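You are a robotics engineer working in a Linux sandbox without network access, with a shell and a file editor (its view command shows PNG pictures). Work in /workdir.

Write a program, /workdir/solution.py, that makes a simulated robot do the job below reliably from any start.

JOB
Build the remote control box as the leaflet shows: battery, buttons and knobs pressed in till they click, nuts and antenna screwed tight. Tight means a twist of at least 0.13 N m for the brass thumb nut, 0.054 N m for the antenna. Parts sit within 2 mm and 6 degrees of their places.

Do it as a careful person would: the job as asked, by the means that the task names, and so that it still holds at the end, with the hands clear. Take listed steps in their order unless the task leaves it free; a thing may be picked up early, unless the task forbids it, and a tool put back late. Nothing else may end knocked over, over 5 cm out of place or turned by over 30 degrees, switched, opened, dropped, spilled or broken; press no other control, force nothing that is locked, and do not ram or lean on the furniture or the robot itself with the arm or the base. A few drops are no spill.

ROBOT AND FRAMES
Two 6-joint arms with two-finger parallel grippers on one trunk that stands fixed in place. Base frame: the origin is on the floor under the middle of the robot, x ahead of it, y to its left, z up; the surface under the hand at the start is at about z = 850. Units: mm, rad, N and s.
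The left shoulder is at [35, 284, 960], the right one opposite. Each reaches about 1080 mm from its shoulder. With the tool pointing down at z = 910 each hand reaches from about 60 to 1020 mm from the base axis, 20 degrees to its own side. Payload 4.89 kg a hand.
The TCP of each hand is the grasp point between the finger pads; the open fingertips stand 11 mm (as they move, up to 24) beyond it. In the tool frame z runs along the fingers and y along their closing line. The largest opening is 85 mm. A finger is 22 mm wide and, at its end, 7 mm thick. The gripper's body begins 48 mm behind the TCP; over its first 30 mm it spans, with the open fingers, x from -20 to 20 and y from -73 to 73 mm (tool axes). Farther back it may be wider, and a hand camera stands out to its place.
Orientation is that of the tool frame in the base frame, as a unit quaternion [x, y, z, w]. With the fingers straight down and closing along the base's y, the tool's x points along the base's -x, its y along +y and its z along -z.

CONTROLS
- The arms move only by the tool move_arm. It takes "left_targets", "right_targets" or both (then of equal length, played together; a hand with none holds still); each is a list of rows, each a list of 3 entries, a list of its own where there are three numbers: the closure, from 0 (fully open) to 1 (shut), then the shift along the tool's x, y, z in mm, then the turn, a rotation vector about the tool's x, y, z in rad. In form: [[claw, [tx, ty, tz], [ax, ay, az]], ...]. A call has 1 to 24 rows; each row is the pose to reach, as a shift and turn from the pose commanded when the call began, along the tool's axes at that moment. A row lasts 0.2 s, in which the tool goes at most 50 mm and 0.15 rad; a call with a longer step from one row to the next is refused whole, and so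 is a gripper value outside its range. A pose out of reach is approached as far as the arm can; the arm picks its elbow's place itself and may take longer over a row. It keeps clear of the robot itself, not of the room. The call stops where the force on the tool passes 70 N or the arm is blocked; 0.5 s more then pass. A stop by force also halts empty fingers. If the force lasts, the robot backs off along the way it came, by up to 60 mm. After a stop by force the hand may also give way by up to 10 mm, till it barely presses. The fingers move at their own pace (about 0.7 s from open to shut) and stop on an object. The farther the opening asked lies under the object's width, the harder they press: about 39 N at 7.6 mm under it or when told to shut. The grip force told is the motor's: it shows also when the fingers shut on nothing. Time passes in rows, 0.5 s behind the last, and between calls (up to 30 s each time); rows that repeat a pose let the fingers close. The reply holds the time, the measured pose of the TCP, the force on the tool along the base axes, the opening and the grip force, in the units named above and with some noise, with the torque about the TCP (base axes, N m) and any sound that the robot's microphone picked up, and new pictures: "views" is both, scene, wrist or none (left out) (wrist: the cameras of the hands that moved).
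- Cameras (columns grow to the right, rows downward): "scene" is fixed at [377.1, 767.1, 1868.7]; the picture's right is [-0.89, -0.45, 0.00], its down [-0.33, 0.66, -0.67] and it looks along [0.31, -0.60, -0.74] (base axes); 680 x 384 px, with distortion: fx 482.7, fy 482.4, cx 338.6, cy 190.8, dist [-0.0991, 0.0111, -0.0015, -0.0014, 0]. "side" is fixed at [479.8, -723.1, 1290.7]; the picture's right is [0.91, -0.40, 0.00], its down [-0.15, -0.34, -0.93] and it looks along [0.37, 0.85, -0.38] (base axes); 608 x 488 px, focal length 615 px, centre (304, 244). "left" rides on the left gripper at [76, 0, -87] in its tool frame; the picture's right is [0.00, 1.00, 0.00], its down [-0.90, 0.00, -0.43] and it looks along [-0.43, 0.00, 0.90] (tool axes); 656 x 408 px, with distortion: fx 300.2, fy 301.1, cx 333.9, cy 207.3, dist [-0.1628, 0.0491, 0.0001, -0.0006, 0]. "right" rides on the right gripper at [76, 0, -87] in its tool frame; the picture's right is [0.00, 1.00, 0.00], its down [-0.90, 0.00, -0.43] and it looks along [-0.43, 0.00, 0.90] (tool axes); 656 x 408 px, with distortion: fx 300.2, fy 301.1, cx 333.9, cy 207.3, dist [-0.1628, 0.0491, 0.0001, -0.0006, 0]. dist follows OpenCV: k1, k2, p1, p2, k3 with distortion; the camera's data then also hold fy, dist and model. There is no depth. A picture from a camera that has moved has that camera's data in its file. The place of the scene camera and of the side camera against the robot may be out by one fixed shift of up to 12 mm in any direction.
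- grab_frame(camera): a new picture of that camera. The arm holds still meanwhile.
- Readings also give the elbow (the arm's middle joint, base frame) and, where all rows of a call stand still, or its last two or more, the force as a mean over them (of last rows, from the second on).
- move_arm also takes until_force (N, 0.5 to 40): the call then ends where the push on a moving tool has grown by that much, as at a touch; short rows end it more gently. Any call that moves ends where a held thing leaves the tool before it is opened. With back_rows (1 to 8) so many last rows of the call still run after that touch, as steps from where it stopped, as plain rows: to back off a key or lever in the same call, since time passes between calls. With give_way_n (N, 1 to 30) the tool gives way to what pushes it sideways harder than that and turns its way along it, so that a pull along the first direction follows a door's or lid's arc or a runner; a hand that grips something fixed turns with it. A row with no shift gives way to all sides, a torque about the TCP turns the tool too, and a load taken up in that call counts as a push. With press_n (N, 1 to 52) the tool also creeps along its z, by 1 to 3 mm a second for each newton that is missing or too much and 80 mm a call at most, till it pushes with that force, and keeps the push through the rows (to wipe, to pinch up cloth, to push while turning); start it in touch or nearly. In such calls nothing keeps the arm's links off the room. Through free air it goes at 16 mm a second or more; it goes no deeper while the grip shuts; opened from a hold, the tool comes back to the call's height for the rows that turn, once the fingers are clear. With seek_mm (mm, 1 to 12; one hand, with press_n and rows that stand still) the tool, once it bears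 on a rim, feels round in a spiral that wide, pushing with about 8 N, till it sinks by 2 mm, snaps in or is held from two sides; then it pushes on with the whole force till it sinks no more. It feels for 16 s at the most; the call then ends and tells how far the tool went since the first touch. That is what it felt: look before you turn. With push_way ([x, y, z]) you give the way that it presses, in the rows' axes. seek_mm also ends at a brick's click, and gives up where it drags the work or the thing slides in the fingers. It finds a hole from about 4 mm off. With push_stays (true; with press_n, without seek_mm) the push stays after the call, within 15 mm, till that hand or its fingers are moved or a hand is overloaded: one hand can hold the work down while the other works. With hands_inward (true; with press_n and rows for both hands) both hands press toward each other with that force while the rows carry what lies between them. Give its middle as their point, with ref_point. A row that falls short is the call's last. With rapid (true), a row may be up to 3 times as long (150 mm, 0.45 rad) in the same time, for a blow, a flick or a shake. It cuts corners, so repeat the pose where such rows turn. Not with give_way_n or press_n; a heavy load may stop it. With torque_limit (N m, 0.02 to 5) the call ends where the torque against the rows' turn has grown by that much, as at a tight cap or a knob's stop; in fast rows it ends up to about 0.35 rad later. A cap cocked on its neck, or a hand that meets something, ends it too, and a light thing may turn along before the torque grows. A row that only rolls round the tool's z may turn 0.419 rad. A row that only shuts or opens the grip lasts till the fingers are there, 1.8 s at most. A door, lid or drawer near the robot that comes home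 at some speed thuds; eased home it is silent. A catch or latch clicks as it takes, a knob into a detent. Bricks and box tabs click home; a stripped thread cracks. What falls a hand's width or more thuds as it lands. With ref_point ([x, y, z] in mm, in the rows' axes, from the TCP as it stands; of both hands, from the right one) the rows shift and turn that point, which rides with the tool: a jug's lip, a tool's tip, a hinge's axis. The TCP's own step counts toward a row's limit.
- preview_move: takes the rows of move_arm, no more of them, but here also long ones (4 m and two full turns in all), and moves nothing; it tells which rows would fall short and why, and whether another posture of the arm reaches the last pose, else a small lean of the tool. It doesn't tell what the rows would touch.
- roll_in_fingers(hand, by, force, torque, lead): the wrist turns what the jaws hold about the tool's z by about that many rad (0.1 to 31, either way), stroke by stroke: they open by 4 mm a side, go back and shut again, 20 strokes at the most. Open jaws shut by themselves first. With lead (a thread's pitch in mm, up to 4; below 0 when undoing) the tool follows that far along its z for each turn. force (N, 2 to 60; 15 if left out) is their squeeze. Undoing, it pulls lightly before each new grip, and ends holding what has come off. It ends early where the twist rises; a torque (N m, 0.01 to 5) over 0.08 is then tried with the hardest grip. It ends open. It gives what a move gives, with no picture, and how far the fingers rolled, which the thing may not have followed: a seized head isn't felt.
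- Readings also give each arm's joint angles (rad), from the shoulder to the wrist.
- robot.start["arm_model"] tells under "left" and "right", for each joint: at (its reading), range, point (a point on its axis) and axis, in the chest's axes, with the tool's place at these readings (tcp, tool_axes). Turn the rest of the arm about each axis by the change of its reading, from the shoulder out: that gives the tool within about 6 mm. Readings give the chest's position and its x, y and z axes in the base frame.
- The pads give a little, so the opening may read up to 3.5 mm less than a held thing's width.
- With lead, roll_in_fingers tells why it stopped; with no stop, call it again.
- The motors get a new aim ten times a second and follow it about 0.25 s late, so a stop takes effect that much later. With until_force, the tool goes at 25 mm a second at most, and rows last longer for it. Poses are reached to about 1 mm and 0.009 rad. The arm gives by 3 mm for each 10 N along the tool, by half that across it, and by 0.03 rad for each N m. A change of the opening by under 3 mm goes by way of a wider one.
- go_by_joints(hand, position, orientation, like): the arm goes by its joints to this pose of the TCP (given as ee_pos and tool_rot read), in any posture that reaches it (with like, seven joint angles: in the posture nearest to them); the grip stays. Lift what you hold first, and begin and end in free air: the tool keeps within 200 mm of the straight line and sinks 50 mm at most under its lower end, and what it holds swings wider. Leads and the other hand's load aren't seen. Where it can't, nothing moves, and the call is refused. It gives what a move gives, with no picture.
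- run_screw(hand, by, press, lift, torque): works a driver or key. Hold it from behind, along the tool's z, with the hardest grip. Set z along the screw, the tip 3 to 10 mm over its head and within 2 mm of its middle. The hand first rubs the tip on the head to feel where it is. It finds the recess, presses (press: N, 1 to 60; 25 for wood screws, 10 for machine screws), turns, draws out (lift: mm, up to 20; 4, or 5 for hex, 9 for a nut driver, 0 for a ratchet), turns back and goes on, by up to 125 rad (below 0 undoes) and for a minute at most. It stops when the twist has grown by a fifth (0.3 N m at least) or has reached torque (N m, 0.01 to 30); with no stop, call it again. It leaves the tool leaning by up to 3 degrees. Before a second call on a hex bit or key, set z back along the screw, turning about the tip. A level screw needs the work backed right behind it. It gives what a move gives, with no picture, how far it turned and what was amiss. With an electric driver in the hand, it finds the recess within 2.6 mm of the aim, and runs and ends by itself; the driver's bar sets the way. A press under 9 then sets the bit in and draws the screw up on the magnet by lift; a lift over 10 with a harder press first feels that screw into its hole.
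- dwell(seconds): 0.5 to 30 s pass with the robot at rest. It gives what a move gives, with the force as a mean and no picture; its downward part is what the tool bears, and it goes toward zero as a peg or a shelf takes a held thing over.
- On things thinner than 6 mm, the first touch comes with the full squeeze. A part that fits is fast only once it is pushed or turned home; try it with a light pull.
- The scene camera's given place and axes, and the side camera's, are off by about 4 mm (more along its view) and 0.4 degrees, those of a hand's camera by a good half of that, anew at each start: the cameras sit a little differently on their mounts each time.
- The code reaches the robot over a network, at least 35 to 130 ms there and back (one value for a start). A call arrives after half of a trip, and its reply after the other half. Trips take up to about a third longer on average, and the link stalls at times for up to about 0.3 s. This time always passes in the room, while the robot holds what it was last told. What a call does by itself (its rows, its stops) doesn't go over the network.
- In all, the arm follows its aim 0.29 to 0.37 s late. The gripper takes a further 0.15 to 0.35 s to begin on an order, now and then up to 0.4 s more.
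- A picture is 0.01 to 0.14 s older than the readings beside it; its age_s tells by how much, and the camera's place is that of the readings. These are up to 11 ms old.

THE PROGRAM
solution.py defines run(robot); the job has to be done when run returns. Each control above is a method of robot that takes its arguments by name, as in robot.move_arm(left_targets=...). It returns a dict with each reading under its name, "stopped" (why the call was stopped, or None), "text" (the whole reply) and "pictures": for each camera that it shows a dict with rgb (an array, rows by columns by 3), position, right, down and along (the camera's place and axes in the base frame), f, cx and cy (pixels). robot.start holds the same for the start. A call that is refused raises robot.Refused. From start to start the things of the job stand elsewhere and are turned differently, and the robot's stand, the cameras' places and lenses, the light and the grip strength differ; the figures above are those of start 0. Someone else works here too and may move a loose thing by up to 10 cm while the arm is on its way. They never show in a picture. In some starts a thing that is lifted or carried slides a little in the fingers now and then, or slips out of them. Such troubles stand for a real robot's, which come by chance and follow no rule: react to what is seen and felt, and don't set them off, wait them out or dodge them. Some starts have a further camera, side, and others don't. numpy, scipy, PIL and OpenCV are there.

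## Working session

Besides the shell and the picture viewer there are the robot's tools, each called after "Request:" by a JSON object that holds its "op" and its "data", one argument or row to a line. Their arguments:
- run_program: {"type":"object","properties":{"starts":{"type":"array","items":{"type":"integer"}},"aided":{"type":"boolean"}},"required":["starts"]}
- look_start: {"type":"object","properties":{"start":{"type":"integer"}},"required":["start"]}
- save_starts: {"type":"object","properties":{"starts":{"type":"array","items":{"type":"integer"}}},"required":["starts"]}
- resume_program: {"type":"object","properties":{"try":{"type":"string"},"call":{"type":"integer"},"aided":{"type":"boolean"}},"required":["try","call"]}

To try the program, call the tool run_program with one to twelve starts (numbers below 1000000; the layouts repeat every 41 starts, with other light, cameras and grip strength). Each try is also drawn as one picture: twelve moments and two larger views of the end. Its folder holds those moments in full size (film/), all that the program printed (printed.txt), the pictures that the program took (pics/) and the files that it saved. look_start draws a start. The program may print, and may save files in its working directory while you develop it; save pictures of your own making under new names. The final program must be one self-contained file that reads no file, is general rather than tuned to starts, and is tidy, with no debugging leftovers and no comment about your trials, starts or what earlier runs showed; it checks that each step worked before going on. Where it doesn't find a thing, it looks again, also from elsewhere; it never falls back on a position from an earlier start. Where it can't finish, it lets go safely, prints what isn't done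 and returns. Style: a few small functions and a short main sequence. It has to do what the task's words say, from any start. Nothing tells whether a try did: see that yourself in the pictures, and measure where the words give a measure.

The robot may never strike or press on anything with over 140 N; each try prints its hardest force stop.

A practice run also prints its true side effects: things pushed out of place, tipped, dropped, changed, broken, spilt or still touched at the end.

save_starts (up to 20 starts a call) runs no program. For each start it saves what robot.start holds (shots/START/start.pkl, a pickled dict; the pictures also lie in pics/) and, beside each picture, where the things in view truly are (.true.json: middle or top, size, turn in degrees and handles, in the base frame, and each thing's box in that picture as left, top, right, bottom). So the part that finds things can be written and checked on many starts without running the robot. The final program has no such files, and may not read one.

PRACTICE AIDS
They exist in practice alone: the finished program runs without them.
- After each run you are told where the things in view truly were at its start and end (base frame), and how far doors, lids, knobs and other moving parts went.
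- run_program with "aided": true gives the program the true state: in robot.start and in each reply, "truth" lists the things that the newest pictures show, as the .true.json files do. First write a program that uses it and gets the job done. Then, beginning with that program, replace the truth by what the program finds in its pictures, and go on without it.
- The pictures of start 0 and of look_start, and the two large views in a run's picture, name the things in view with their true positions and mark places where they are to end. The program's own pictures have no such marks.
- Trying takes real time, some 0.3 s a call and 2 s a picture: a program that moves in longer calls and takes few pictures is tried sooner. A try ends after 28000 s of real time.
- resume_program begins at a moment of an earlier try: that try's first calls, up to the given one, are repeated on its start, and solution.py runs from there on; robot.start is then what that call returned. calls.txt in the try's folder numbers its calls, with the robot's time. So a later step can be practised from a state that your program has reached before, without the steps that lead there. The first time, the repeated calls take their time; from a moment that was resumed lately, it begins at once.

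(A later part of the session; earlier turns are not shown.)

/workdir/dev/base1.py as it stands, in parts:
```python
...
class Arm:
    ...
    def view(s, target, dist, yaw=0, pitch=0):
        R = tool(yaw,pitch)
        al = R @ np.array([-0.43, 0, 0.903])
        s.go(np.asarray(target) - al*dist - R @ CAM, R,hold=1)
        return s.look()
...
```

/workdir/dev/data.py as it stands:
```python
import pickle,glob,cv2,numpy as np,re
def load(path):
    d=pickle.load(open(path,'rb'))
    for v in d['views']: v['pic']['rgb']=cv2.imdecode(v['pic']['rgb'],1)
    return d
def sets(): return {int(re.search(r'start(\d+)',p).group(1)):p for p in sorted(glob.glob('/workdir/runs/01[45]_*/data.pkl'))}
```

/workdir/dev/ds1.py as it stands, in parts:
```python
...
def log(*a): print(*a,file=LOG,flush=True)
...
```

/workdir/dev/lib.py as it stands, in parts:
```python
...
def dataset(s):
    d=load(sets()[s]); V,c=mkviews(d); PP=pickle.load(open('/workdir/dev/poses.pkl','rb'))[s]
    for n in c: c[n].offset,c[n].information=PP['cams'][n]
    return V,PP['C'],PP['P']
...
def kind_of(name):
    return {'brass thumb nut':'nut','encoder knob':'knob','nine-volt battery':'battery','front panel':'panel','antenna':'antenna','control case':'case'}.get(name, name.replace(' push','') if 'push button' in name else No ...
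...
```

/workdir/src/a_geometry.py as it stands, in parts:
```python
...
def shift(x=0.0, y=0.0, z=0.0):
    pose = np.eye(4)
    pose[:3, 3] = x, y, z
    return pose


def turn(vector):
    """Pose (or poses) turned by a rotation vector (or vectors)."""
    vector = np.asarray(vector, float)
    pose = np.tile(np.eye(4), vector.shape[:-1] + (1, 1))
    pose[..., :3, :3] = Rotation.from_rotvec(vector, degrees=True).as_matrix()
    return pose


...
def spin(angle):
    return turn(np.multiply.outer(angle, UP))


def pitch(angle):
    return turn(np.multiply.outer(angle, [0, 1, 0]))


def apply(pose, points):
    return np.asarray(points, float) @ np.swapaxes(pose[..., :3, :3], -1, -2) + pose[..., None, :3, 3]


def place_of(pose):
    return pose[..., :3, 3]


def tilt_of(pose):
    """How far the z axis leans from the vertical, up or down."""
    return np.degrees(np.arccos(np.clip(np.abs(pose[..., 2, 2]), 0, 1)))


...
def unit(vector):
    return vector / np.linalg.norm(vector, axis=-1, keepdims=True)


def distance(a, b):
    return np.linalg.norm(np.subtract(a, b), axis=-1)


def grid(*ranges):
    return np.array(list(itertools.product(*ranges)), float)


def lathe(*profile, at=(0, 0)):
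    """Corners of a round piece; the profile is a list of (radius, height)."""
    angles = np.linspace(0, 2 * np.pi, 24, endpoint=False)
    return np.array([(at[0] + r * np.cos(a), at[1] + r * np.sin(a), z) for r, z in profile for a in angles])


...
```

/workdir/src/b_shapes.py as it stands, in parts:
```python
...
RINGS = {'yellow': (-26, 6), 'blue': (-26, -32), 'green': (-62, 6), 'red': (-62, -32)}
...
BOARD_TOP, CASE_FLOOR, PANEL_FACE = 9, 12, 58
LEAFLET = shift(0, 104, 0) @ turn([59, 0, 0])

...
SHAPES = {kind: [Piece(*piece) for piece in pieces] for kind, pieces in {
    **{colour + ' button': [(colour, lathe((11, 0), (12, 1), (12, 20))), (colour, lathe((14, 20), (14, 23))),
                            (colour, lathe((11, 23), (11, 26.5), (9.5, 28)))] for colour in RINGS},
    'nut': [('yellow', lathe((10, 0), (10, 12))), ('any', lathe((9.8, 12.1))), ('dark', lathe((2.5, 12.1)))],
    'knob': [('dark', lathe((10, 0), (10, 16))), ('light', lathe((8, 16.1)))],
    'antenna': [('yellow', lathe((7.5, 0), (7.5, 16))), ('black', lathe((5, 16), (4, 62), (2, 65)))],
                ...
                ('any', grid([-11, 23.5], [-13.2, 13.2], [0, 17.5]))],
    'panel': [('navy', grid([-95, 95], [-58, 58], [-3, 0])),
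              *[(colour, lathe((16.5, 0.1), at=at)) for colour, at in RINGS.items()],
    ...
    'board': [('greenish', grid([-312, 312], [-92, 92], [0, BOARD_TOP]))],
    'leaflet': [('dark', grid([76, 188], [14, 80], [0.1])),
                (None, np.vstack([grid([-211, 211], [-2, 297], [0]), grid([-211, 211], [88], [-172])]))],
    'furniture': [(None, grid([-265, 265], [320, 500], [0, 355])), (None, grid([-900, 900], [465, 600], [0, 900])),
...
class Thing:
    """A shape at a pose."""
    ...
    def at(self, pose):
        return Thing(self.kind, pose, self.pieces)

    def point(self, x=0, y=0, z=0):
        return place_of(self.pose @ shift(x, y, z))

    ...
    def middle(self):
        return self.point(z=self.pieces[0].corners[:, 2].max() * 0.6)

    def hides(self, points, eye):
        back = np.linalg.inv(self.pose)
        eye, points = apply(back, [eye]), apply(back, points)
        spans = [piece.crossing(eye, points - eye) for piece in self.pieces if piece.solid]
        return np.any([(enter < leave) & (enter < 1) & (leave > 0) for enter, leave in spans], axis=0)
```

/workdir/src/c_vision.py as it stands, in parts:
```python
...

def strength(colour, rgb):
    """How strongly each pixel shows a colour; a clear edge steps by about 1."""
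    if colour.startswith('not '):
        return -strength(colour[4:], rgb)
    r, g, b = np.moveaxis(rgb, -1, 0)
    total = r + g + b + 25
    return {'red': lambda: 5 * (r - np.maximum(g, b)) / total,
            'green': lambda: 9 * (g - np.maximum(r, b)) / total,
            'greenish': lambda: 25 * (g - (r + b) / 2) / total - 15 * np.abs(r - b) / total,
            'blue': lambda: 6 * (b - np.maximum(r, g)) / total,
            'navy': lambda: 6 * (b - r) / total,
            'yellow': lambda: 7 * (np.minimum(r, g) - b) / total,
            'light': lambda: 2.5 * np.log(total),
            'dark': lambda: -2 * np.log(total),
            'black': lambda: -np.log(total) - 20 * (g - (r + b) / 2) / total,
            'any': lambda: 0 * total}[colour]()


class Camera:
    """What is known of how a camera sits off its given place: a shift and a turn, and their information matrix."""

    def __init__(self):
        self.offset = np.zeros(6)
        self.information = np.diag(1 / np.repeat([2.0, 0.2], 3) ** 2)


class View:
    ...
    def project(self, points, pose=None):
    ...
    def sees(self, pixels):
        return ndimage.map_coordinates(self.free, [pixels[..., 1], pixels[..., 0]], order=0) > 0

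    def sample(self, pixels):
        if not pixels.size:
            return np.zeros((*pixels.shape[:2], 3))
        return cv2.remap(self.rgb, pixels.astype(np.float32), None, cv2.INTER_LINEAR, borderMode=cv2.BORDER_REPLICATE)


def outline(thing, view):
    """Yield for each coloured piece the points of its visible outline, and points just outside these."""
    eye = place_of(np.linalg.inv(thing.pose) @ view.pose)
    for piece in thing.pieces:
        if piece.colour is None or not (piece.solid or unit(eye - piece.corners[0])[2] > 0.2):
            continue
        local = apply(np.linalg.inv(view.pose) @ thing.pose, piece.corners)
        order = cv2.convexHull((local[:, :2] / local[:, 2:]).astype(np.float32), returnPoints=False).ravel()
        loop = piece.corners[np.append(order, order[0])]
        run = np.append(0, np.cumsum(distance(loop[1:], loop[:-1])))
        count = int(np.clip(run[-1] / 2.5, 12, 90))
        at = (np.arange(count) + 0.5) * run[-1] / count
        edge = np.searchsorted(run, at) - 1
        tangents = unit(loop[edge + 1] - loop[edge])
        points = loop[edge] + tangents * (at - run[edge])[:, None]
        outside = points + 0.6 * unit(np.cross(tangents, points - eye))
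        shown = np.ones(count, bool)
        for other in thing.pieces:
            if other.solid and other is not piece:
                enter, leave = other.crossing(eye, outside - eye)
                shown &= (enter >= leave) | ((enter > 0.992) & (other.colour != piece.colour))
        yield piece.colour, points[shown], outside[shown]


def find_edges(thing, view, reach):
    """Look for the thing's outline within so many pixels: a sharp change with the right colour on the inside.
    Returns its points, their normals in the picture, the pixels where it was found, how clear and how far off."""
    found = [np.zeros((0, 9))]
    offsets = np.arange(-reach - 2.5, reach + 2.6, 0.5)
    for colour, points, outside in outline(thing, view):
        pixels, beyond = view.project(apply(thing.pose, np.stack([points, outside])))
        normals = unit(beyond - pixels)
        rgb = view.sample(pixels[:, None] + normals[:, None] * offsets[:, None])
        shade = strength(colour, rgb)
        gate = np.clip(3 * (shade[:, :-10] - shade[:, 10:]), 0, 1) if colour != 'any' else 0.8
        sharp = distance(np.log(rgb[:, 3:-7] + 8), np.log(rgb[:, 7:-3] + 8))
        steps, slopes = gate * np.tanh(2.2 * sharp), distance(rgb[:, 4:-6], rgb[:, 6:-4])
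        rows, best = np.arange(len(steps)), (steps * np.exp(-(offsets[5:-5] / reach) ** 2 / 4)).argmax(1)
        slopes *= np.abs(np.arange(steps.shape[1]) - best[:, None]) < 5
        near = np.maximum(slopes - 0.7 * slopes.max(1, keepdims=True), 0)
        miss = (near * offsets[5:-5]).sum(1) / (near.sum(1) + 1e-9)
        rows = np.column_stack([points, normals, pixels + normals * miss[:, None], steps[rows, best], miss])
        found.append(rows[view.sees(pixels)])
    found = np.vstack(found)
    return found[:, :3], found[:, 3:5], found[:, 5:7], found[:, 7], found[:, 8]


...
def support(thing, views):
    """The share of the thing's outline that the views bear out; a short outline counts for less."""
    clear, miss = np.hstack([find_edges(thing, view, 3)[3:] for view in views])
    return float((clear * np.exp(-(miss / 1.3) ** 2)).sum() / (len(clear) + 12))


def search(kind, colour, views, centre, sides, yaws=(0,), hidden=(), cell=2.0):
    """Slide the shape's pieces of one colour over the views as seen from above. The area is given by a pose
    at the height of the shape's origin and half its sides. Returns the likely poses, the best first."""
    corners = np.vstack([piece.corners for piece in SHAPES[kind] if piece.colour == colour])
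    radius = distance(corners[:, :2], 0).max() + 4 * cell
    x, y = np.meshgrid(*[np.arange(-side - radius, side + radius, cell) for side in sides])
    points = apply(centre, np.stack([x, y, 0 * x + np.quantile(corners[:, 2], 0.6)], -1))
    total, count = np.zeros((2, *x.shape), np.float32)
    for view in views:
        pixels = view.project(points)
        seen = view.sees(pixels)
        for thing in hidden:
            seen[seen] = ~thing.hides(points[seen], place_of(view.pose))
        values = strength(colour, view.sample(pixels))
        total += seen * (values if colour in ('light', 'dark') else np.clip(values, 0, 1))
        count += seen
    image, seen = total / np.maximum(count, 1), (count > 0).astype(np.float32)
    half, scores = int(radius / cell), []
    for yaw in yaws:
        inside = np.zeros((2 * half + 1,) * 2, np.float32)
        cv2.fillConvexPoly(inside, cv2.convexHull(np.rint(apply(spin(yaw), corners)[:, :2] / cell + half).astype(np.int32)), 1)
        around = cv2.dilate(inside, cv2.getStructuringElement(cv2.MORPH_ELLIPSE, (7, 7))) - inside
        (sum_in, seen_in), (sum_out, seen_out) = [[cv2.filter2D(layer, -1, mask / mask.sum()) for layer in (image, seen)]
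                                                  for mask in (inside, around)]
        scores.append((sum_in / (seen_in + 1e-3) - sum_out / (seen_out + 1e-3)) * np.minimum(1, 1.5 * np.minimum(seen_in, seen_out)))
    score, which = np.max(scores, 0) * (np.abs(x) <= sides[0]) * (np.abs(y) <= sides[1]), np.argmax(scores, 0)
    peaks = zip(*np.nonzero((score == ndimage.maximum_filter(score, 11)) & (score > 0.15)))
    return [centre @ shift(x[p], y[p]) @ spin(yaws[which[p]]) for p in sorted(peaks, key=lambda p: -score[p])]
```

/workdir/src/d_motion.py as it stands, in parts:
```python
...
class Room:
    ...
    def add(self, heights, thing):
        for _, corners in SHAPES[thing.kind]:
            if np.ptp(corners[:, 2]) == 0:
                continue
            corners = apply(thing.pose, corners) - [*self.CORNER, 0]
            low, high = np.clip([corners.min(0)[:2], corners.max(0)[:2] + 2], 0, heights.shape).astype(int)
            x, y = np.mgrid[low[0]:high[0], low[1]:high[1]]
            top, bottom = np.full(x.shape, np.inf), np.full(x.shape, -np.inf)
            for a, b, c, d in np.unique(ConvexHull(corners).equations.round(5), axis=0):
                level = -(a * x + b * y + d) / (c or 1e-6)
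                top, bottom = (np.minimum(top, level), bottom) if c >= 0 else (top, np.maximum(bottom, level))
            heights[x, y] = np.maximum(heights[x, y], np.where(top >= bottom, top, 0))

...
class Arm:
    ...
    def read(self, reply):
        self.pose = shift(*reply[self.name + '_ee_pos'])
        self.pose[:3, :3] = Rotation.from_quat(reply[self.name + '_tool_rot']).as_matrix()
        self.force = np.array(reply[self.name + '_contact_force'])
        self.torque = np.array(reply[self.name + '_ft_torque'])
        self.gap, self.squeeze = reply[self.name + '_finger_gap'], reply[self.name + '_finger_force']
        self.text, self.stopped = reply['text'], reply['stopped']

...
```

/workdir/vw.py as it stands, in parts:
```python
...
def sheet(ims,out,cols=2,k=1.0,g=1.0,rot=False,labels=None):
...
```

View /workdir/v/a.png

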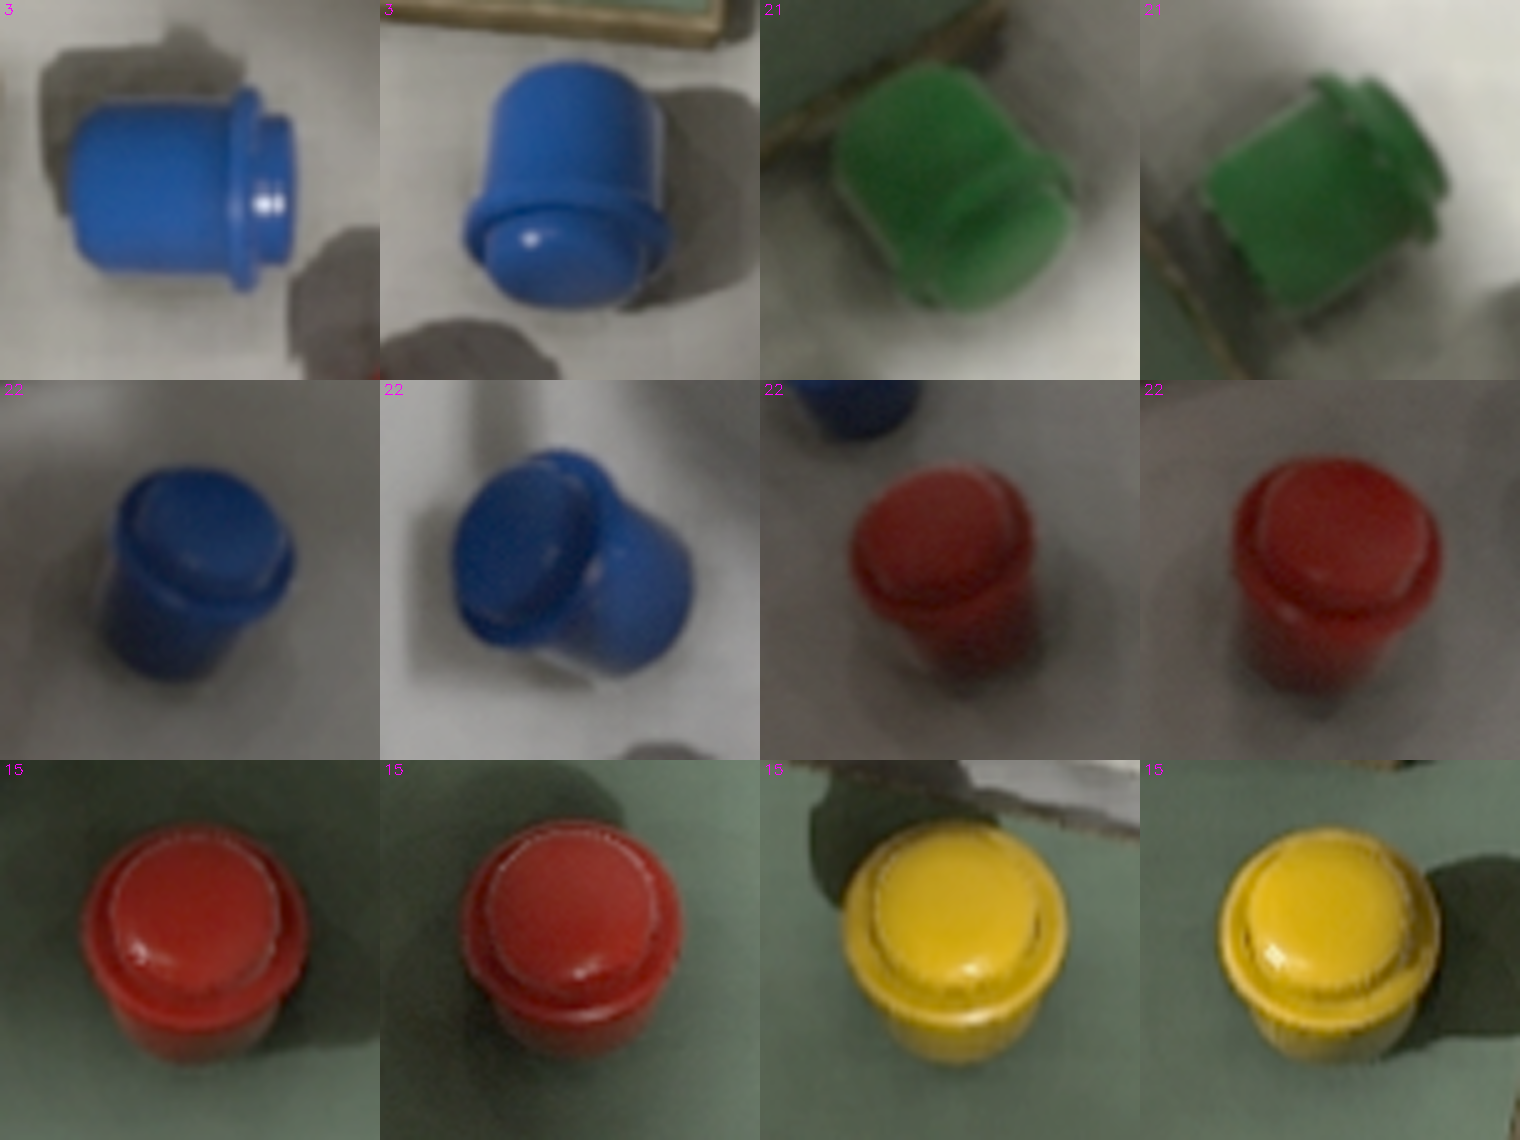

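```bash
cd /workdir && python - <<'E'
s=open('/workdir/src/b_shapes.py').read()
i=s.index("    **{colour + ' button'"); j=s.index("    'panel':")
s=s[:i]+'''    **{colour + ' button': [(colour, lathe((10.3, 0), (11.7, 1.5), (11.7, 20))), (colour, lathe((13.3, 20), (13.9, 21.2), (12.8, 23))),
                            (colour, lathe((10.2, 23), (10.2, 26.3), (7, 28)))] for colour in RINGS},
    'nut': [('yellow', lathe((9.3, 0), (9.9, 1), (9.9, 11), (9.4, 11.7))), ('any', lathe((9.6, 11.8))), ('dark', lathe((2.5, 11.8)))],
    'knob': [('dark', lathe((9.9, 0), (9.9, 14), (9.2, 15.7))), ('light', lathe((7.8, 15.8)))],
    'antenna': [('yellow', lathe((7.3, 0), (7.3, 15.6))), ('black', lathe((5, 15.6), (3.8, 62), (2, 65)))],
    'battery': [('red', grid([-23, -11], [-13, 13], [0, 17.1])), ('red', grid([-23, -11], [-13, 13], [17.2])),
                ('any', grid([-11, 22.5], [-13, 13], [0, 17.1]))],
'''+s[j:]
s=s.replace("LEAFLET = shift(0, 104, 0) @ turn([59, 0, 0])","LEAFLET = shift(0, 100, 0) @ turn([58, 0, 0])")
s=s.replace("grid([76, 188], [14, 80], [0.1])","grid([78.5, 190], [15, 82], [0.1])").replace("grid([-211, 211], [-2, 297], [0]), grid([-211, 211], [88], [-172])","grid([-211, 211], [0, 313], [0]), grid([-211, 211], [105], [-168])")
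open('/workdir/src/b_shapes.py','w').write(s)
E
python /tmp/a.py
```

```text
30 [-2.24  3.78  4.29] [ 0.28  1.02 -0.71] 0.7682224536653348
0 [-0.38  3.8   0.55] [-0.22 -0.15 -0.2 ] 0.775757914988282
14 [2.3  2.35 0.06] [-0.26  0.64  0.4 ] 0.6642338260736822
15 [ 1.69  2.66 -0.01] [ 0.67  0.32 -0.17] 0.7119048094005724
21 [ 1.16  2.05 -0.89] [ 0.86 -0.09  0.39] 0.8355561741559999
22 [0.6  2.2  0.15] [ 0.82 -0.15  0.21] 0.7991398591923575
27 [-0.49  4.05 -0.78] [ 1.95 -0.06 -0.5 ] 0.7146681843527587
3 [0.93 3.17 1.02] [-0.7   0.18 -0.09] 0.7856787949946211
4 [0.51 4.32 4.15] [ 0.13  1.06 -0.42] 0.8301234303814907
8 [-0.55  2.53  1.28] [-0.2  -0.06 -0.1 ] 0.8385305662216208
leaflet
   0 dark 2851 ('lo', array([78.32, 16.63, -0.01]), 'hi', array([190.23,  83.38,  -0.01]))
button
   0 red 1333 ('dr_lo dr_hi dz_lo dz_hi', array([-0.32,  0.64,  0.17,  0.46]))
   1 red 1925 ('dr_lo dr_hi dz_lo dz_hi', array([-0.08, -0.17, -0.15, -0.09]))
   2 red 128 ('dr_lo dr_hi dz_lo dz_hi', array([ 0.31,  0.61, -0.61, -1.18]))
ebutton 38 [0.01 0.02 0.54] [0.72 1.43 0.11] [-1.   -1.44  0.15]
nut
   0 yellow 1160 ('dr_lo dr_hi dz_lo dz_hi', array([-0.5 , -0.11,  0.12,  0.11]))
   1 any 864 ('dr_lo dr_hi dz_lo dz_hi', array([ 0.05,  0.05, -0.3 , -0.3 ]))
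   2 dark 432 ('dr_lo dr_hi dz_lo dz_hi', array([-0.02, -0.02, -0.18, -0.18]))
enut 18 [-0.06 -0.27  0.55] [0.54 0.58 0.05] [-1.02 -1.2   0.46]
knob
   0 dark 1915 ('dr_lo dr_hi dz_lo dz_hi', array([-0.1 ,  0.  , -0.08,  0.16]))
   1 light 988 ('dr_lo dr_hi dz_lo dz_hi', array([-0.07, -0.07, -0.15, -0.15]))
eknob 26 [-0.13 -0.21  0.66] [0.58 0.52 0.13] [-1.01 -1.45  0.39]
antenna
   0 yellow 522 ('dr_lo dr_hi dz_lo dz_hi', array([-0.1 ,  0.02, -0.63, -0.07]))
   1 black 960 ('dr_lo dr_hi dz_lo dz_hi', array([ 0.06, -0.08, -2.3 ,  0.43]))
eantenna 10 [-0.21 -0.22  0.57] [0.66 0.52 0.05] [-1.05 -1.25  0.52]
battery
   0 red 575 ('lo', array([-22.89, -12.81,   0.2 ]), 'hi', array([-10.93,  12.89,  16.99]))
   1 red 272 ('lo', array([-23.06, -12.91,  16.7 ]), 'hi', array([-10.86,  13.01,  16.7 ]))
   2 any 846 ('lo', array([-10.98, -12.94,   0.25]), 'hi', array([22.17, 12.94, 16.88]))
ebattery 8 [ 0.22 -0.87  0.62] [1.24 1.5  0.06] [-1.69 -2.26  0.51]
```

```bash
cd /workdir && python - <<'E'
s=open('/workdir/src/b_shapes.py').read()
s=s.replace("LEAFLET = shift(0, 100, 0)","LEAFLET = shift(0, 101, 0)").replace("grid([78.5, 190], [15, 82], [0.1])","grid([78.5, 190], [16, 83], [0.1])")
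s=s.replace("lathe((10.3, 0), (11.7, 1.5), (11.7, 20))","lathe((10.1, 0), (11.6, 1.5), (12, 20))").replace("(10.2, 23), (10.2, 26.3), (7, 28)","(10.4, 23), (10.4, 26), (7, 27.5)")
s=s.replace("lathe((9.3, 0), (9.9, 1), (9.9, 11), (9.4, 11.7))), ('any', lathe((9.6, 11.8))), ('dark', lathe((2.5, 11.8)))","lathe((9, 0), (9.7, 1), (9.8, 11), (9.4, 11.6))), ('any', lathe((9.6, 11.7))), ('dark', lathe((2.5, 11.7)))")
s=s.replace('''        return self.point(z=self.pieces[0].corners[:, 2].max() * 0.6)
''','''        """The middle of the pieces in the thing's main colour."""
        return self.point(*np.vstack([piece.corners for piece in self.pieces if piece.colour == self.pieces[0].colour]).mean(0))
''')
open('/workdir/src/b_shapes.py','w').write(s)
s=open('/workdir/src/d_motion.py').read()
s=s.replace('''        for _, corners in SHAPES[thing.kind]:
            if np.ptp(corners[:, 2]) == 0:
                continue
            corners = apply(thing.pose, corners) - [*self.CORNER, 0]
''','''        for piece in thing.pieces:
            if not piece.solid:
                continue
            corners = apply(thing.pose, piece.corners) - [*self.CORNER, 0]
''')
open('/workdir/src/d_motion.py','w').write(s)
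E
cat > /tmp/rec.py <<'E'
PARTS=['battery','nut','antenna','knob']+[c+' button' for c in RINGS]
def postures(kind,place,leans):
    if kind=='battery': turns=spin(np.arange(0,360,30)) if leans==[0] else np.array([spin(y)@turn([a,b,0]) for y in range(0,360,30) for a,b in((25,0),(-25,0),(0,25),(0,-25))])
    else: turns=[spin(y)@pitch(l) for l in leans for y in (range(0,360,45) if l else [0])]
    th=[Thing(kind,t) for t in turns]
    return [t.at(shift(*(place-t.middle))@t.pose) for t in th]
def recognise(colour,place,views,floor):
    kinds=[k for k in PARTS if SHAPES[k][0].colour==colour]
    best=[]
    for k in kinds:
        for t in postures(k,place,[0]):
            t.pose[2,3]=floor(t.point())
            f=fit(t,views,[6,6,0,0,0,20*(k=='battery')]); f.standing=True
            best.append((support(f,views)+0.05,f))
    if max(b[0] for b in best)<0.7:
      for k in kinds:
        for t in postures(k,place,[40,90]):
            f=fit(t,views,[6,6,6,20,20,20*(k=='battery')]); f.standing=False
            best.append((support(f,views),f))
    return max(best,key=lambda b:b[0])
def scan(views,centre,sides,hidden,floor,log=False):
    found=[]
    for kind,colour in [('red button','red'),('green button','green'),('blue button','blue'),('yellow button','yellow'),('nut','yellow'),('knob','light'),('knob','dark')]:
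        for pose in search(kind,colour,views,centre,sides,hidden=hidden)[:6]:
            place=Thing(kind,pose).middle
            if any(distance(place[:2],t.middle[:2])<14 for s,t in found if s>0.35): continue
            found.append(recognise(SHAPES[kind][0].colour,place,views,floor))
    return found
E
cat > /tmp/c.py <<'E'
exec(open('/workdir/dev/lib.py').read()); exec(open('/tmp/rec.py').read())
for s in map(int,sys.argv[1:]):
    V,C,P=dataset(s); t0=time.time()
    L=[t for v in V for t in v.truth if 'leaflet' in t['name']][0]
    l=apply(np.linalg.inv(C),[L['centre']])[0]
    hidden=[Thing('leaflet',C@shift(l[0],0,0)@LEAFLET),Thing('case',C),Thing('panel',P),Thing('furniture',C)]
    def floor(p):
        q=apply(np.linalg.inv(C),[p])[0]; return 859 if abs(q[0])<312 and abs(q[1])<92 else 850
    vs=[v for v in V if v.tag=='survey']
    F=scan(vs,C@shift(290,70,5),(205,230),hidden,floor)
    T={(t['name'],tuple(t['centre'])):t for v in vs for t in v.truth if kind_of(t['name']) in PARTS}
    print('==',s,round(time.time()-t0,1))
    used=set(); out=[]
    for t in T.values():
        k=kind_of(t['name']); c=[(sc,f) for sc,f in F if distance(apply(f.pose,[f.corners.min(0)/2+f.corners.max(0)/2])[0],t['centre'])<12]
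        if not c: print('  MISSING',k,t['centre']); continue
        sc,f=max(c,key=lambda x:x[0]); used|={id(x[1]) for x in c}
        e=distance(apply(f.pose,[f.corners.min(0)/2+f.corners.max(0)/2])[0],t['centre'])
        out.append(f"{k[:3]} {sc:.2f}"+(f" KIND {f.kind}" if f.kind!=k else '')+(f" e{e:.1f}" if e>2 else '')+(f" t{tilt_of(f.pose):.0f}/{t['tilt']}" if t['tilt'] or not f.standing else ''))
    print('  ','; '.join(out))
    print('   false',[(f.kind,round(sc,2),apply(np.linalg.inv(C),[f.point()])[0].astype(int).tolist()) for sc,f in F if id(f) not in used and sc>0.2])
E
export OMP_NUM_THREADS=1 OPENBLAS_NUM_THREADS=1; python /tmp/c.py 0 3 4 8 14 > /tmp/o1 & python /tmp/c.py 15 21 22 27 30 > /tmp/o2; wait; cat /tmp/o1 /tmp/o2
```

```text
== 0 106.9
  MISSING nut [1052.0, -189.0, 856.0]
   bat 0.68 e2.9; nut 0.63 t71/0; gre 0.61; yel 0.77 KIND red button; red 0.78; blu 0.84; kno 0.42 e3.4 t76/0; kno 0.33 e6.2 t75/0; kno 0.72; ant 0.77
   false [('battery', 0.29, [99, 124, 1]), ('battery', 0.31, [308, 204, -1]), ('battery', 0.34, [142, 33, 12]), ('green button', 0.23, [100, 82, 1]), ('green button', 0.24, [145, 38, 20]), ('blue button', 0.3, [113, 125, 8]), ('nut', 0.53, [314, 203, 17]), ('nut', 0.28, [93, -53, 20]), ('nut', 0.26, [483, 26, 23]), ('nut', 0.3, [88, -52, 16]), ('antenna', 0.23, [96, 53, 8]), ('knob', 0.25, [299, -49, 8]), ('knob', 0.24, [119, 102, 0]), ('knob', 0.23, [318, 26, 5]), ('knob', 0.3, [273, -49, 25])]
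== 3 99.5
   bat 0.73; nut 0.57 t1/0; nut 0.70; gre 0.79; yel 0.68 KIND red button; red 0.75; blu 0.67 t80/83; kno 0.48 e9.1 t49/0; kno 0.39 e3.9 t59/0; kno 0.67 e3.3 t3/0; ant 0.75
   false [('battery', 0.4, [90, 135, 24]), ('battery', 0.26, [134, -40, 14]), ('battery', 0.31, [120, 15, 7]), ('green button', 0.21, [121, -74, 12]), ('green button', 0.26, [93, -89, 21]), ('green button', 0.2, [84, 83, 3]), ('blue button', 0.39, [133, 118, 19]), ('antenna', 0.29, [495, -81, 16]), ('antenna', 0.23, [98, 57, 11]), ('nut', 0.28, [101, -54, 8]), ('nut', 0.24, [96, 53, 9]), ('knob', 0.24, [201, 111, 0]), ('knob', 0.22, [385, -49, 14])]
== 4 88.7
  MISSING knob [693.0, -289.0, 858.0]
   bat 0.71 e2.4; nut 0.54; nut 0.67; gre 0.60; yel 0.73 KIND red button; red 0.71; blu 0.60; kno 0.74 t88/86; kno 0.66; ant 0.68
   false [('battery', 0.32, [403, -19, 10]), ('battery', 0.24, [274, 154, 7]), ('green button', 0.26, [137, 76, 19]), ('green button', 0.24, [180, 82, 5]), ('green button', 0.22, [299, -67, 0]), ('green button', 0.29, [77, 80, 18]), ('green button', 0.23, [228, -60, 10]), ('blue button', 0.41, [119, 112, 30]), ('blue button', 0.37, [165, 127, 27]), ('antenna', 0.27, [102, -51, 17]), ('antenna', 0.24, [103, 45, 12]), ('nut', 0.36, [91, -52, 18]), ('antenna', 0.25, [101, 47, 9]), ('knob', 0.31, [368, -52, 19]), ('knob', 0.4, [160, 85, 23]), ('knob', 0.46, [191, -43, 16])]
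== 8 79.6
  MISSING knob [667.0, -392.0, 858.0]
   bat 0.55 e5.4 t0/25; nut 0.54 t79/0; nut 0.58; gre 0.63; yel 0.64 KIND red button; red 0.77; blu 0.66; kno 0.68; kno 0.52 e3.0 t80/27; ant 0.72
   false [('battery', 0.37, [114, 126, 8]), ('battery', 0.21, [185, -60, 9]), ('battery', 0.34, [279, 214, 5]), ('green button', 0.22, [291, -80, -2]), ('green button', 0.21, [300, 28, 8]), ('green button', 0.24, [87, 84, 2]), ('blue button', 0.4, [107, 110, 32]), ('blue button', 0.4, [166, 117, 21]), ('antenna', 0.3, [494, -70, 17]), ('nut', 0.27, [88, -53, 15]), ('knob', 0.23, [168, 96, 2]), ('knob', 0.22, [314, -43, 10]), ('knob', 0.35, [504, -84, 15]), ('knob', 0.33, [312, 24, 0]), ('knob', 0.31, [405, 59, 14]), ('knob', 0.27, [85, 60, 10])]
== 14 106.4
  MISSING knob [982.0, 70.0, 867.0]
   bat 0.56 t10/0; nut 0.60; nut 0.61 e2.0; gre 0.61; yel 0.67 KIND red button; red 0.67 e2.1; blu 0.65; kno 0.66 e2.1; kno 0.59 t1/0; ant 0.64
   false [('battery', 0.44, [94, 122, 4]), ('battery', 0.23, [252, -24, 10]), ('battery', 0.29, [233, 14, 11]), ('green button', 0.26, [160, -26, 8]), ('green button', 0.24, [84, 85, 2]), ('green button', 0.22, [177, -68, 2]), ('blue button', 0.42, [111, 118, 20]), ('blue button', 0.38, [165, 118, 20]), ('antenna', 0.24, [104, 48, 12]), ('nut', 0.24, [99, -46, 24]), ('antenna', 0.3, [495, -47, 17]), ('nut', 0.31, [89, -51, 17]), ('antenna', 0.27, [101, 48, 9]), ('knob', 0.21, [90, 102, 0]), ('knob', 0.48, [160, -33, 14]), ('knob', 0.39, [488, -69, 15]), ('knob', 0.48, [168, 11, 12]), ('knob', 0.34, [228, 57, 7])]
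== 15 100.5
   bat 0.72 e2.2; nut 0.56 e2.9 t81/50; nut 0.64; gre 0.45; yel 0.76 KIND red button; red 0.71; blu 0.70; kno 0.34 e5.3 t62/0; kno 0.72 t24/25; kno 0.43 t64/0; ant 0.71
   false [('battery', 0.31, [88, 134, 24]), ('battery', 0.3, [385, -30, 13]), ('battery', 0.26, [338, 54, 0]), ('green button', 0.31, [107, 93, 27]), ('green button', 0.24, [287, -81, 11]), ('green button', 0.21, [300, -24, 1]), ('green button', 0.2, [98, -62, 21]), ('blue button', 0.41, [107, 111, 31]), ('blue button', 0.4, [166, 117, 20]), ('antenna', 0.29, [495, -68, 17]), ('nut', 0.36, [487, 48, 25]), ('nut', 0.35, [100, -52, 8]), ('knob', 0.29, [278, -32, 9]), ('knob', 0.36, [285, -26, 10]), ('knob', 0.31, [320, 26, 15])]
== 21 109.6
  MISSING nut [878.0, -188.0, 858.0]
   bat 0.73 e2.6; nut 0.56 t72/0; gre 0.52 t51/83; yel 0.70 KIND red button; red 0.68; blu 0.72; kno 0.41 e2.6 t53/0; kno 0.40 e2.9 t57/0; kno 0.46; ant 0.70
   false [('battery', 0.33, [111, 130, 8]), ('battery', 0.28, [359, 8, 9]), ('battery', 0.37, [241, 90, 8]), ('green button', 0.25, [89, 81, 6]), ('green button', 0.23, [302, -79, 9]), ('green button', 0.2, [225, -78, 17]), ('blue button', 0.34, [105, 124, 12]), ('nut', 0.26, [96, -53, 23]), ('nut', 0.25, [94, -52, 19]), ('antenna', 0.3, [497, -95, 2]), ('knob', 0.22, [117, 102, 0]), ('knob', 0.38, [86, 126, 18]), ('knob', 0.3, [173, 116, 21])]
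== 22 94.4
  MISSING knob [768.0, -295.0, 858.0]
   bat 0.75; nut 0.62; nut 0.64; gre 0.36; yel 0.66 KIND red button; red 0.70; blu 0.66; kno 0.59; kno 0.63 t80/90; ant 0.72
   false [('battery', 0.27, [115, 127, 9]), ('battery', 0.3, [141, -40, 10]), ('red button', 0.28, [387, -36, 4]), ('green button', 0.23, [115, -51, 9]), ('green button', 0.2, [285, -80, 15]), ('blue button', 0.29, [107, 113, 26]), ('antenna', 0.25, [486, 35, 13]), ('antenna', 0.28, [491, -142, 20]), ('nut', 0.23, [103, 55, 10]), ('nut', 0.27, [102, -53, 11]), ('knob', 0.25, [250, -46, 5]), ('knob', 0.42, [95, 117, 17]), ('knob', 0.48, [271, 206, 11])]
== 27 65.2
  MISSING knob [663.0, -386.0, 858.0]
   bat 0.64 e3.4 t10/0; nut 0.59 e2.4 t7/0; nut 0.56; gre 0.69; yel 0.74 KIND red button; red 0.76; blu 0.73; kno 0.72; kno 0.67; ant 0.75
   false [('battery', 0.28, [332, 158, 9]), ('battery', 0.34, [100, 125, 13]), ('green button', 0.35, [96, 65, 11]), ('green button', 0.23, [120, 39, 6]), ('green button', 0.21, [277, -11, 10]), ('blue button', 0.37, [95, 131, 4]), ('nut', 0.3, [498, -71, 22]), ('nut', 0.37, [498, 49, 24]), ('nut', 0.28, [86, -52, 12]), ('knob', 0.24, [369, -31, 18]), ('knob', 0.22, [282, 7, 25]), ('knob', 0.32, [488, -76, 15]), ('knob', 0.37, [264, -27, 13]), ('knob', 0.45, [126, 71, 11])]
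== 30 76.7
   bat 0.65 t23/21; nut 0.63; nut 0.63; gre 0.65; yel 0.78 KIND red button; red 0.77; blu 0.67 e2.6 t16/0; kno 0.71; kno 0.52 t83/0; kno 0.77; ant 0.72
   false [('battery', 0.35, [129, 128, 11]), ('battery', 0.27, [320, 119, 6]), ('green button', 0.28, [124, 69, 32]), ('green button', 0.22, [172, 68, 8]), ('blue button', 0.4, [157, 130, 4]), ('nut', 0.21, [100, -45, 26]), ('antenna', 0.24, [106, 47, 12]), ('antenna', 0.31, [494, -33, 23]), ('nut', 0.32, [89, -52, 17]), ('antenna', 0.25, [102, 47, 8]), ('knob', 0.28, [326, -44, 14]), ('knob', 0.5, [152, 62, 14]), ('knob', 0.32, [313, -48, 8])]
```

```bash
cd /workdir && cat > /tmp/d.py <<'E'
exec(open('/workdir/dev/lib.py').read())
import collections
S=collections.defaultdict(list); rng=np.random.default_rng(0)
for s in sets():
    V,C,P=dataset(s)
    for v in V:
        if not(v.tag=='survey' or isinstance(v.tag,tuple)): continue
        T=[t for t in v.truth if kind_of(t['name']) and kind_of(t['name']) not in('panel','case')]
        def add(k,pts):
            u=v.project(pts); u=u[v.sees(u)]
            if len(u): S[k].append(np.c_[v.sample(u[None])[0],np.full(len(u),s)])
        for t in T:
            if t['tilt']>2: continue
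            k=kind_of(t['name']); c=np.array(t['centre']); z0,z1=t['foot_top_z']; e=unit((place_of(v.pose)-c)*[1,1,0])
            if k=='battery': add('bred',apply(shift(*c)@spin(t['yaw']),grid([-19,-16],[-6,0,6],[8.5]))); continue
            r={'nut':10,'knob':10,'antenna':7.3}.get(k,12)
            if k!='antenna': add(k+' top',c*[1,1,0]+grid([-4,4],[-4,4],[z1]))
            if unit(place_of(v.pose)-c)[2]<0.9: add(k+' side',c*[1,1,0]+e*r+grid([0],[0],[z0+5,z0+8]))
        for k,pts in (('board',np.c_[rng.uniform(130,300,200),rng.uniform(-80,80,200),np.full(200,9)]),('table',np.c_[rng.uniform(330,480,200),rng.uniform(-150,250,200),np.zeros(200)]),('wood',np.c_[rng.uniform(130,300,20),np.full(20,-92),np.full(20,4.5)])):
            pts=apply(C,pts); keep=np.ones(len(pts),bool)
            for t in T: keep&=distance(pts[:,:2],t['centre'][:2])>45
            add(k,pts[keep])
for k in sorted(S):
    a=np.vstack(S[k]); r,g,b=a[:,:3].T+3; q=lambda x:np.quantile(x,[.03,.25,.5,.75,.97])
    print(f'{k:20s}',len(a),'tot',q(a[:,:3].sum(1)).astype(int),'r/g',q(r/g),'b/g',q(b/g))
E
python /tmp/d.py
```

```text
antenna side         254 tot [ 12  23  37  65 100] r/g [1.   1.07 1.11 1.18 1.32] b/g [0.23 0.26 0.29 0.36 0.52]
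blue button side     203 tot [ 13  27  44  69 195] r/g [0.41 0.63 0.78 0.89 1.01] b/g [1.06 1.31 1.54 1.85 2.28]
blue button top      485 tot [ 56 102 148 199 291] r/g [0.27 0.33 0.42 0.55 0.84] b/g [1.54 2.16 2.46 2.63 2.79]
board                8349 tot [ 47  80 121 205 274] r/g [0.77 0.79 0.8  0.82 0.85] b/g [0.7  0.75 0.79 0.83 0.87]
bred                 655 tot [ 50  78 111 171 246] r/g [1.85 3.96 4.81 5.5  6.41] b/g [0.66 0.73 0.76 0.8  0.92]
green button side    200 tot [  7  13  34  64 102] r/g [0.24 0.36 0.46 0.57 0.79] b/g [0.34 0.42 0.48 0.55 0.71]
green button top     515 tot [ 31  57  95 126 181] r/g [0.21 0.24 0.28 0.35 0.58] b/g [0.34 0.36 0.38 0.41 0.59]
knob side            562 tot [ 3  8 13 23 56] r/g [0.82 0.96 1.01 1.05 1.16] b/g [0.74 0.83 0.87 0.91 1.02]
knob top             1513 tot [107 178 223 274 489] r/g [0.97 0.99 1.   1.01 1.05] b/g [0.91 0.96 0.99 1.02 1.06]
nut side             398 tot [ 14  33  86 123 211] r/g [0.94 1.12 1.29 1.37 1.45] b/g [0.23 0.28 0.34 0.44 0.74]
nut top              1077 tot [ 54  78 109 156 277] r/g [1.29 1.36 1.41 1.45 1.54] b/g [0.23 0.26 0.28 0.31 0.44]
red button side      245 tot [ 14  31  52  78 133] r/g [1.45 2.47 3.28 4.21 6.18] b/g [0.62 0.7  0.75 0.81 0.93]
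red button top       541 tot [ 60 103 134 168 231] r/g [2.11 4.77 6.12 7.09 8.16] b/g [0.61 0.67 0.72 0.77 0.92]
table                15158 tot [156 207 287 550 711] r/g [0.98 1.   1.01 1.02 1.05] b/g [0.92 0.96 0.99 1.01 1.05]
wood                 1919 tot [ 65 112 200 301 388] r/g [0.84 1.   1.05 1.08 1.2 ] b/g [0.7  0.8  0.87 0.91 0.97]
yellow button side   263 tot [ 13  36  82 133 195] r/g [1.1  1.27 1.32 1.35 1.47] b/g [0.1  0.15 0.24 0.36 0.52]
yellow button top    519 tot [ 90 141 240 287 380] r/g [1.27 1.37 1.39 1.41 1.44] b/g [0.05 0.07 0.12 0.21 0.4 ]
```

```bash
cd /workdir && python - <<'E'
s=open('/workdir/src/c_vision.py').read()
i=s.index('def strength'); j=s.index('class Camera')
s=s[:i]+'''def strength(colour, rgb):
    """How strongly each pixel shows a colour: hues run from 0 to 1, shades are logarithms."""
    if colour.startswith('not '):
        return -strength(colour[4:], rgb)
    r, g, b = np.moveaxis(np.log(rgb + 3), -1, 0)
    light = np.log(rgb.sum(-1) + 9)
    if colour in ('light', 'dark', 'black', 'any'):
        return {'light': light, 'dark': -light, 'black': 3 * (r - g) - light, 'any': 0 * light}[colour]
    terms = {'red': [1.5 * (r - g - 0.5)], 'green': [2 * (g - r - 0.35), 2 * (g - b - 0.35)], 'blue': [2 * (b - g - 0.35)],
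             'yellow': [1.5 * (g - b - 0.4), 4 * (0.65 - r + g), 4 * (r - g + 0.15)],
             'navy': [2 * (b - r)], 'greenish': [6 * (g - r), 6 * (g - b)]}[colour]
    return np.clip(np.min(terms, axis=0), 0, 1)


'''+s[j:]
s=s.replace('''        values = strength(colour, view.sample(pixels))
        total += seen * (values if colour in ('light', 'dark') else np.clip(values, 0, 1))
''','''        total += seen * strength(colour, view.sample(pixels))
''').replace("distance(np.log(rgb[:, 3:-7] + 8), np.log(rgb[:, 7:-3] + 8))","distance(np.log(rgb[:, 3:-7] + 5), np.log(rgb[:, 7:-3] + 5))")
open('/workdir/src/c_vision.py','w').write(s)
E
cat > /tmp/e.py <<'E'
exec(open('/workdir/dev/lib.py').read())
ims=[];lab=[]
for s in (0,4,8,15,21,22):
    V,C,P=dataset(s)
    vs=[v for v in V if v.tag=='survey']
    L=[t for v in V for t in v.truth if 'leaflet' in t['name']][0]
    l=apply(np.linalg.inv(C),[L['centre']])[0]
    hidden=[Thing('leaflet',C@shift(l[0],0,0)@LEAFLET),Thing('case',C),Thing('panel',P),Thing('furniture',C)]
    x,y=np.meshgrid(np.arange(90,500,1.),np.arange(300,-140,-1.))
    pts=apply(C,np.stack([x,y,0*x+18],-1)); tot=0;cnt=0;mn=0*x+99
    for v in vs:
        u=v.project(pts); seen=v.sees(u)
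        for h in hidden: seen[seen]=~h.hides(pts[seen],place_of(v.pose))
        l=strength('light',v.sample(u)); tot=tot+l*seen; cnt=cnt+seen
    im=np.where(cnt>0,tot/np.maximum(cnt,1),0)
    ims.append(np.dstack([np.clip((im-2.5)*60,0,255)]*2+[cnt*60]).astype(np.uint8)); lab.append(s)
sheet(ims,'v/a.png',cols=3,labels=lab,k=1.2)
E
python /tmp/e.py
```

```text
(no output)
```

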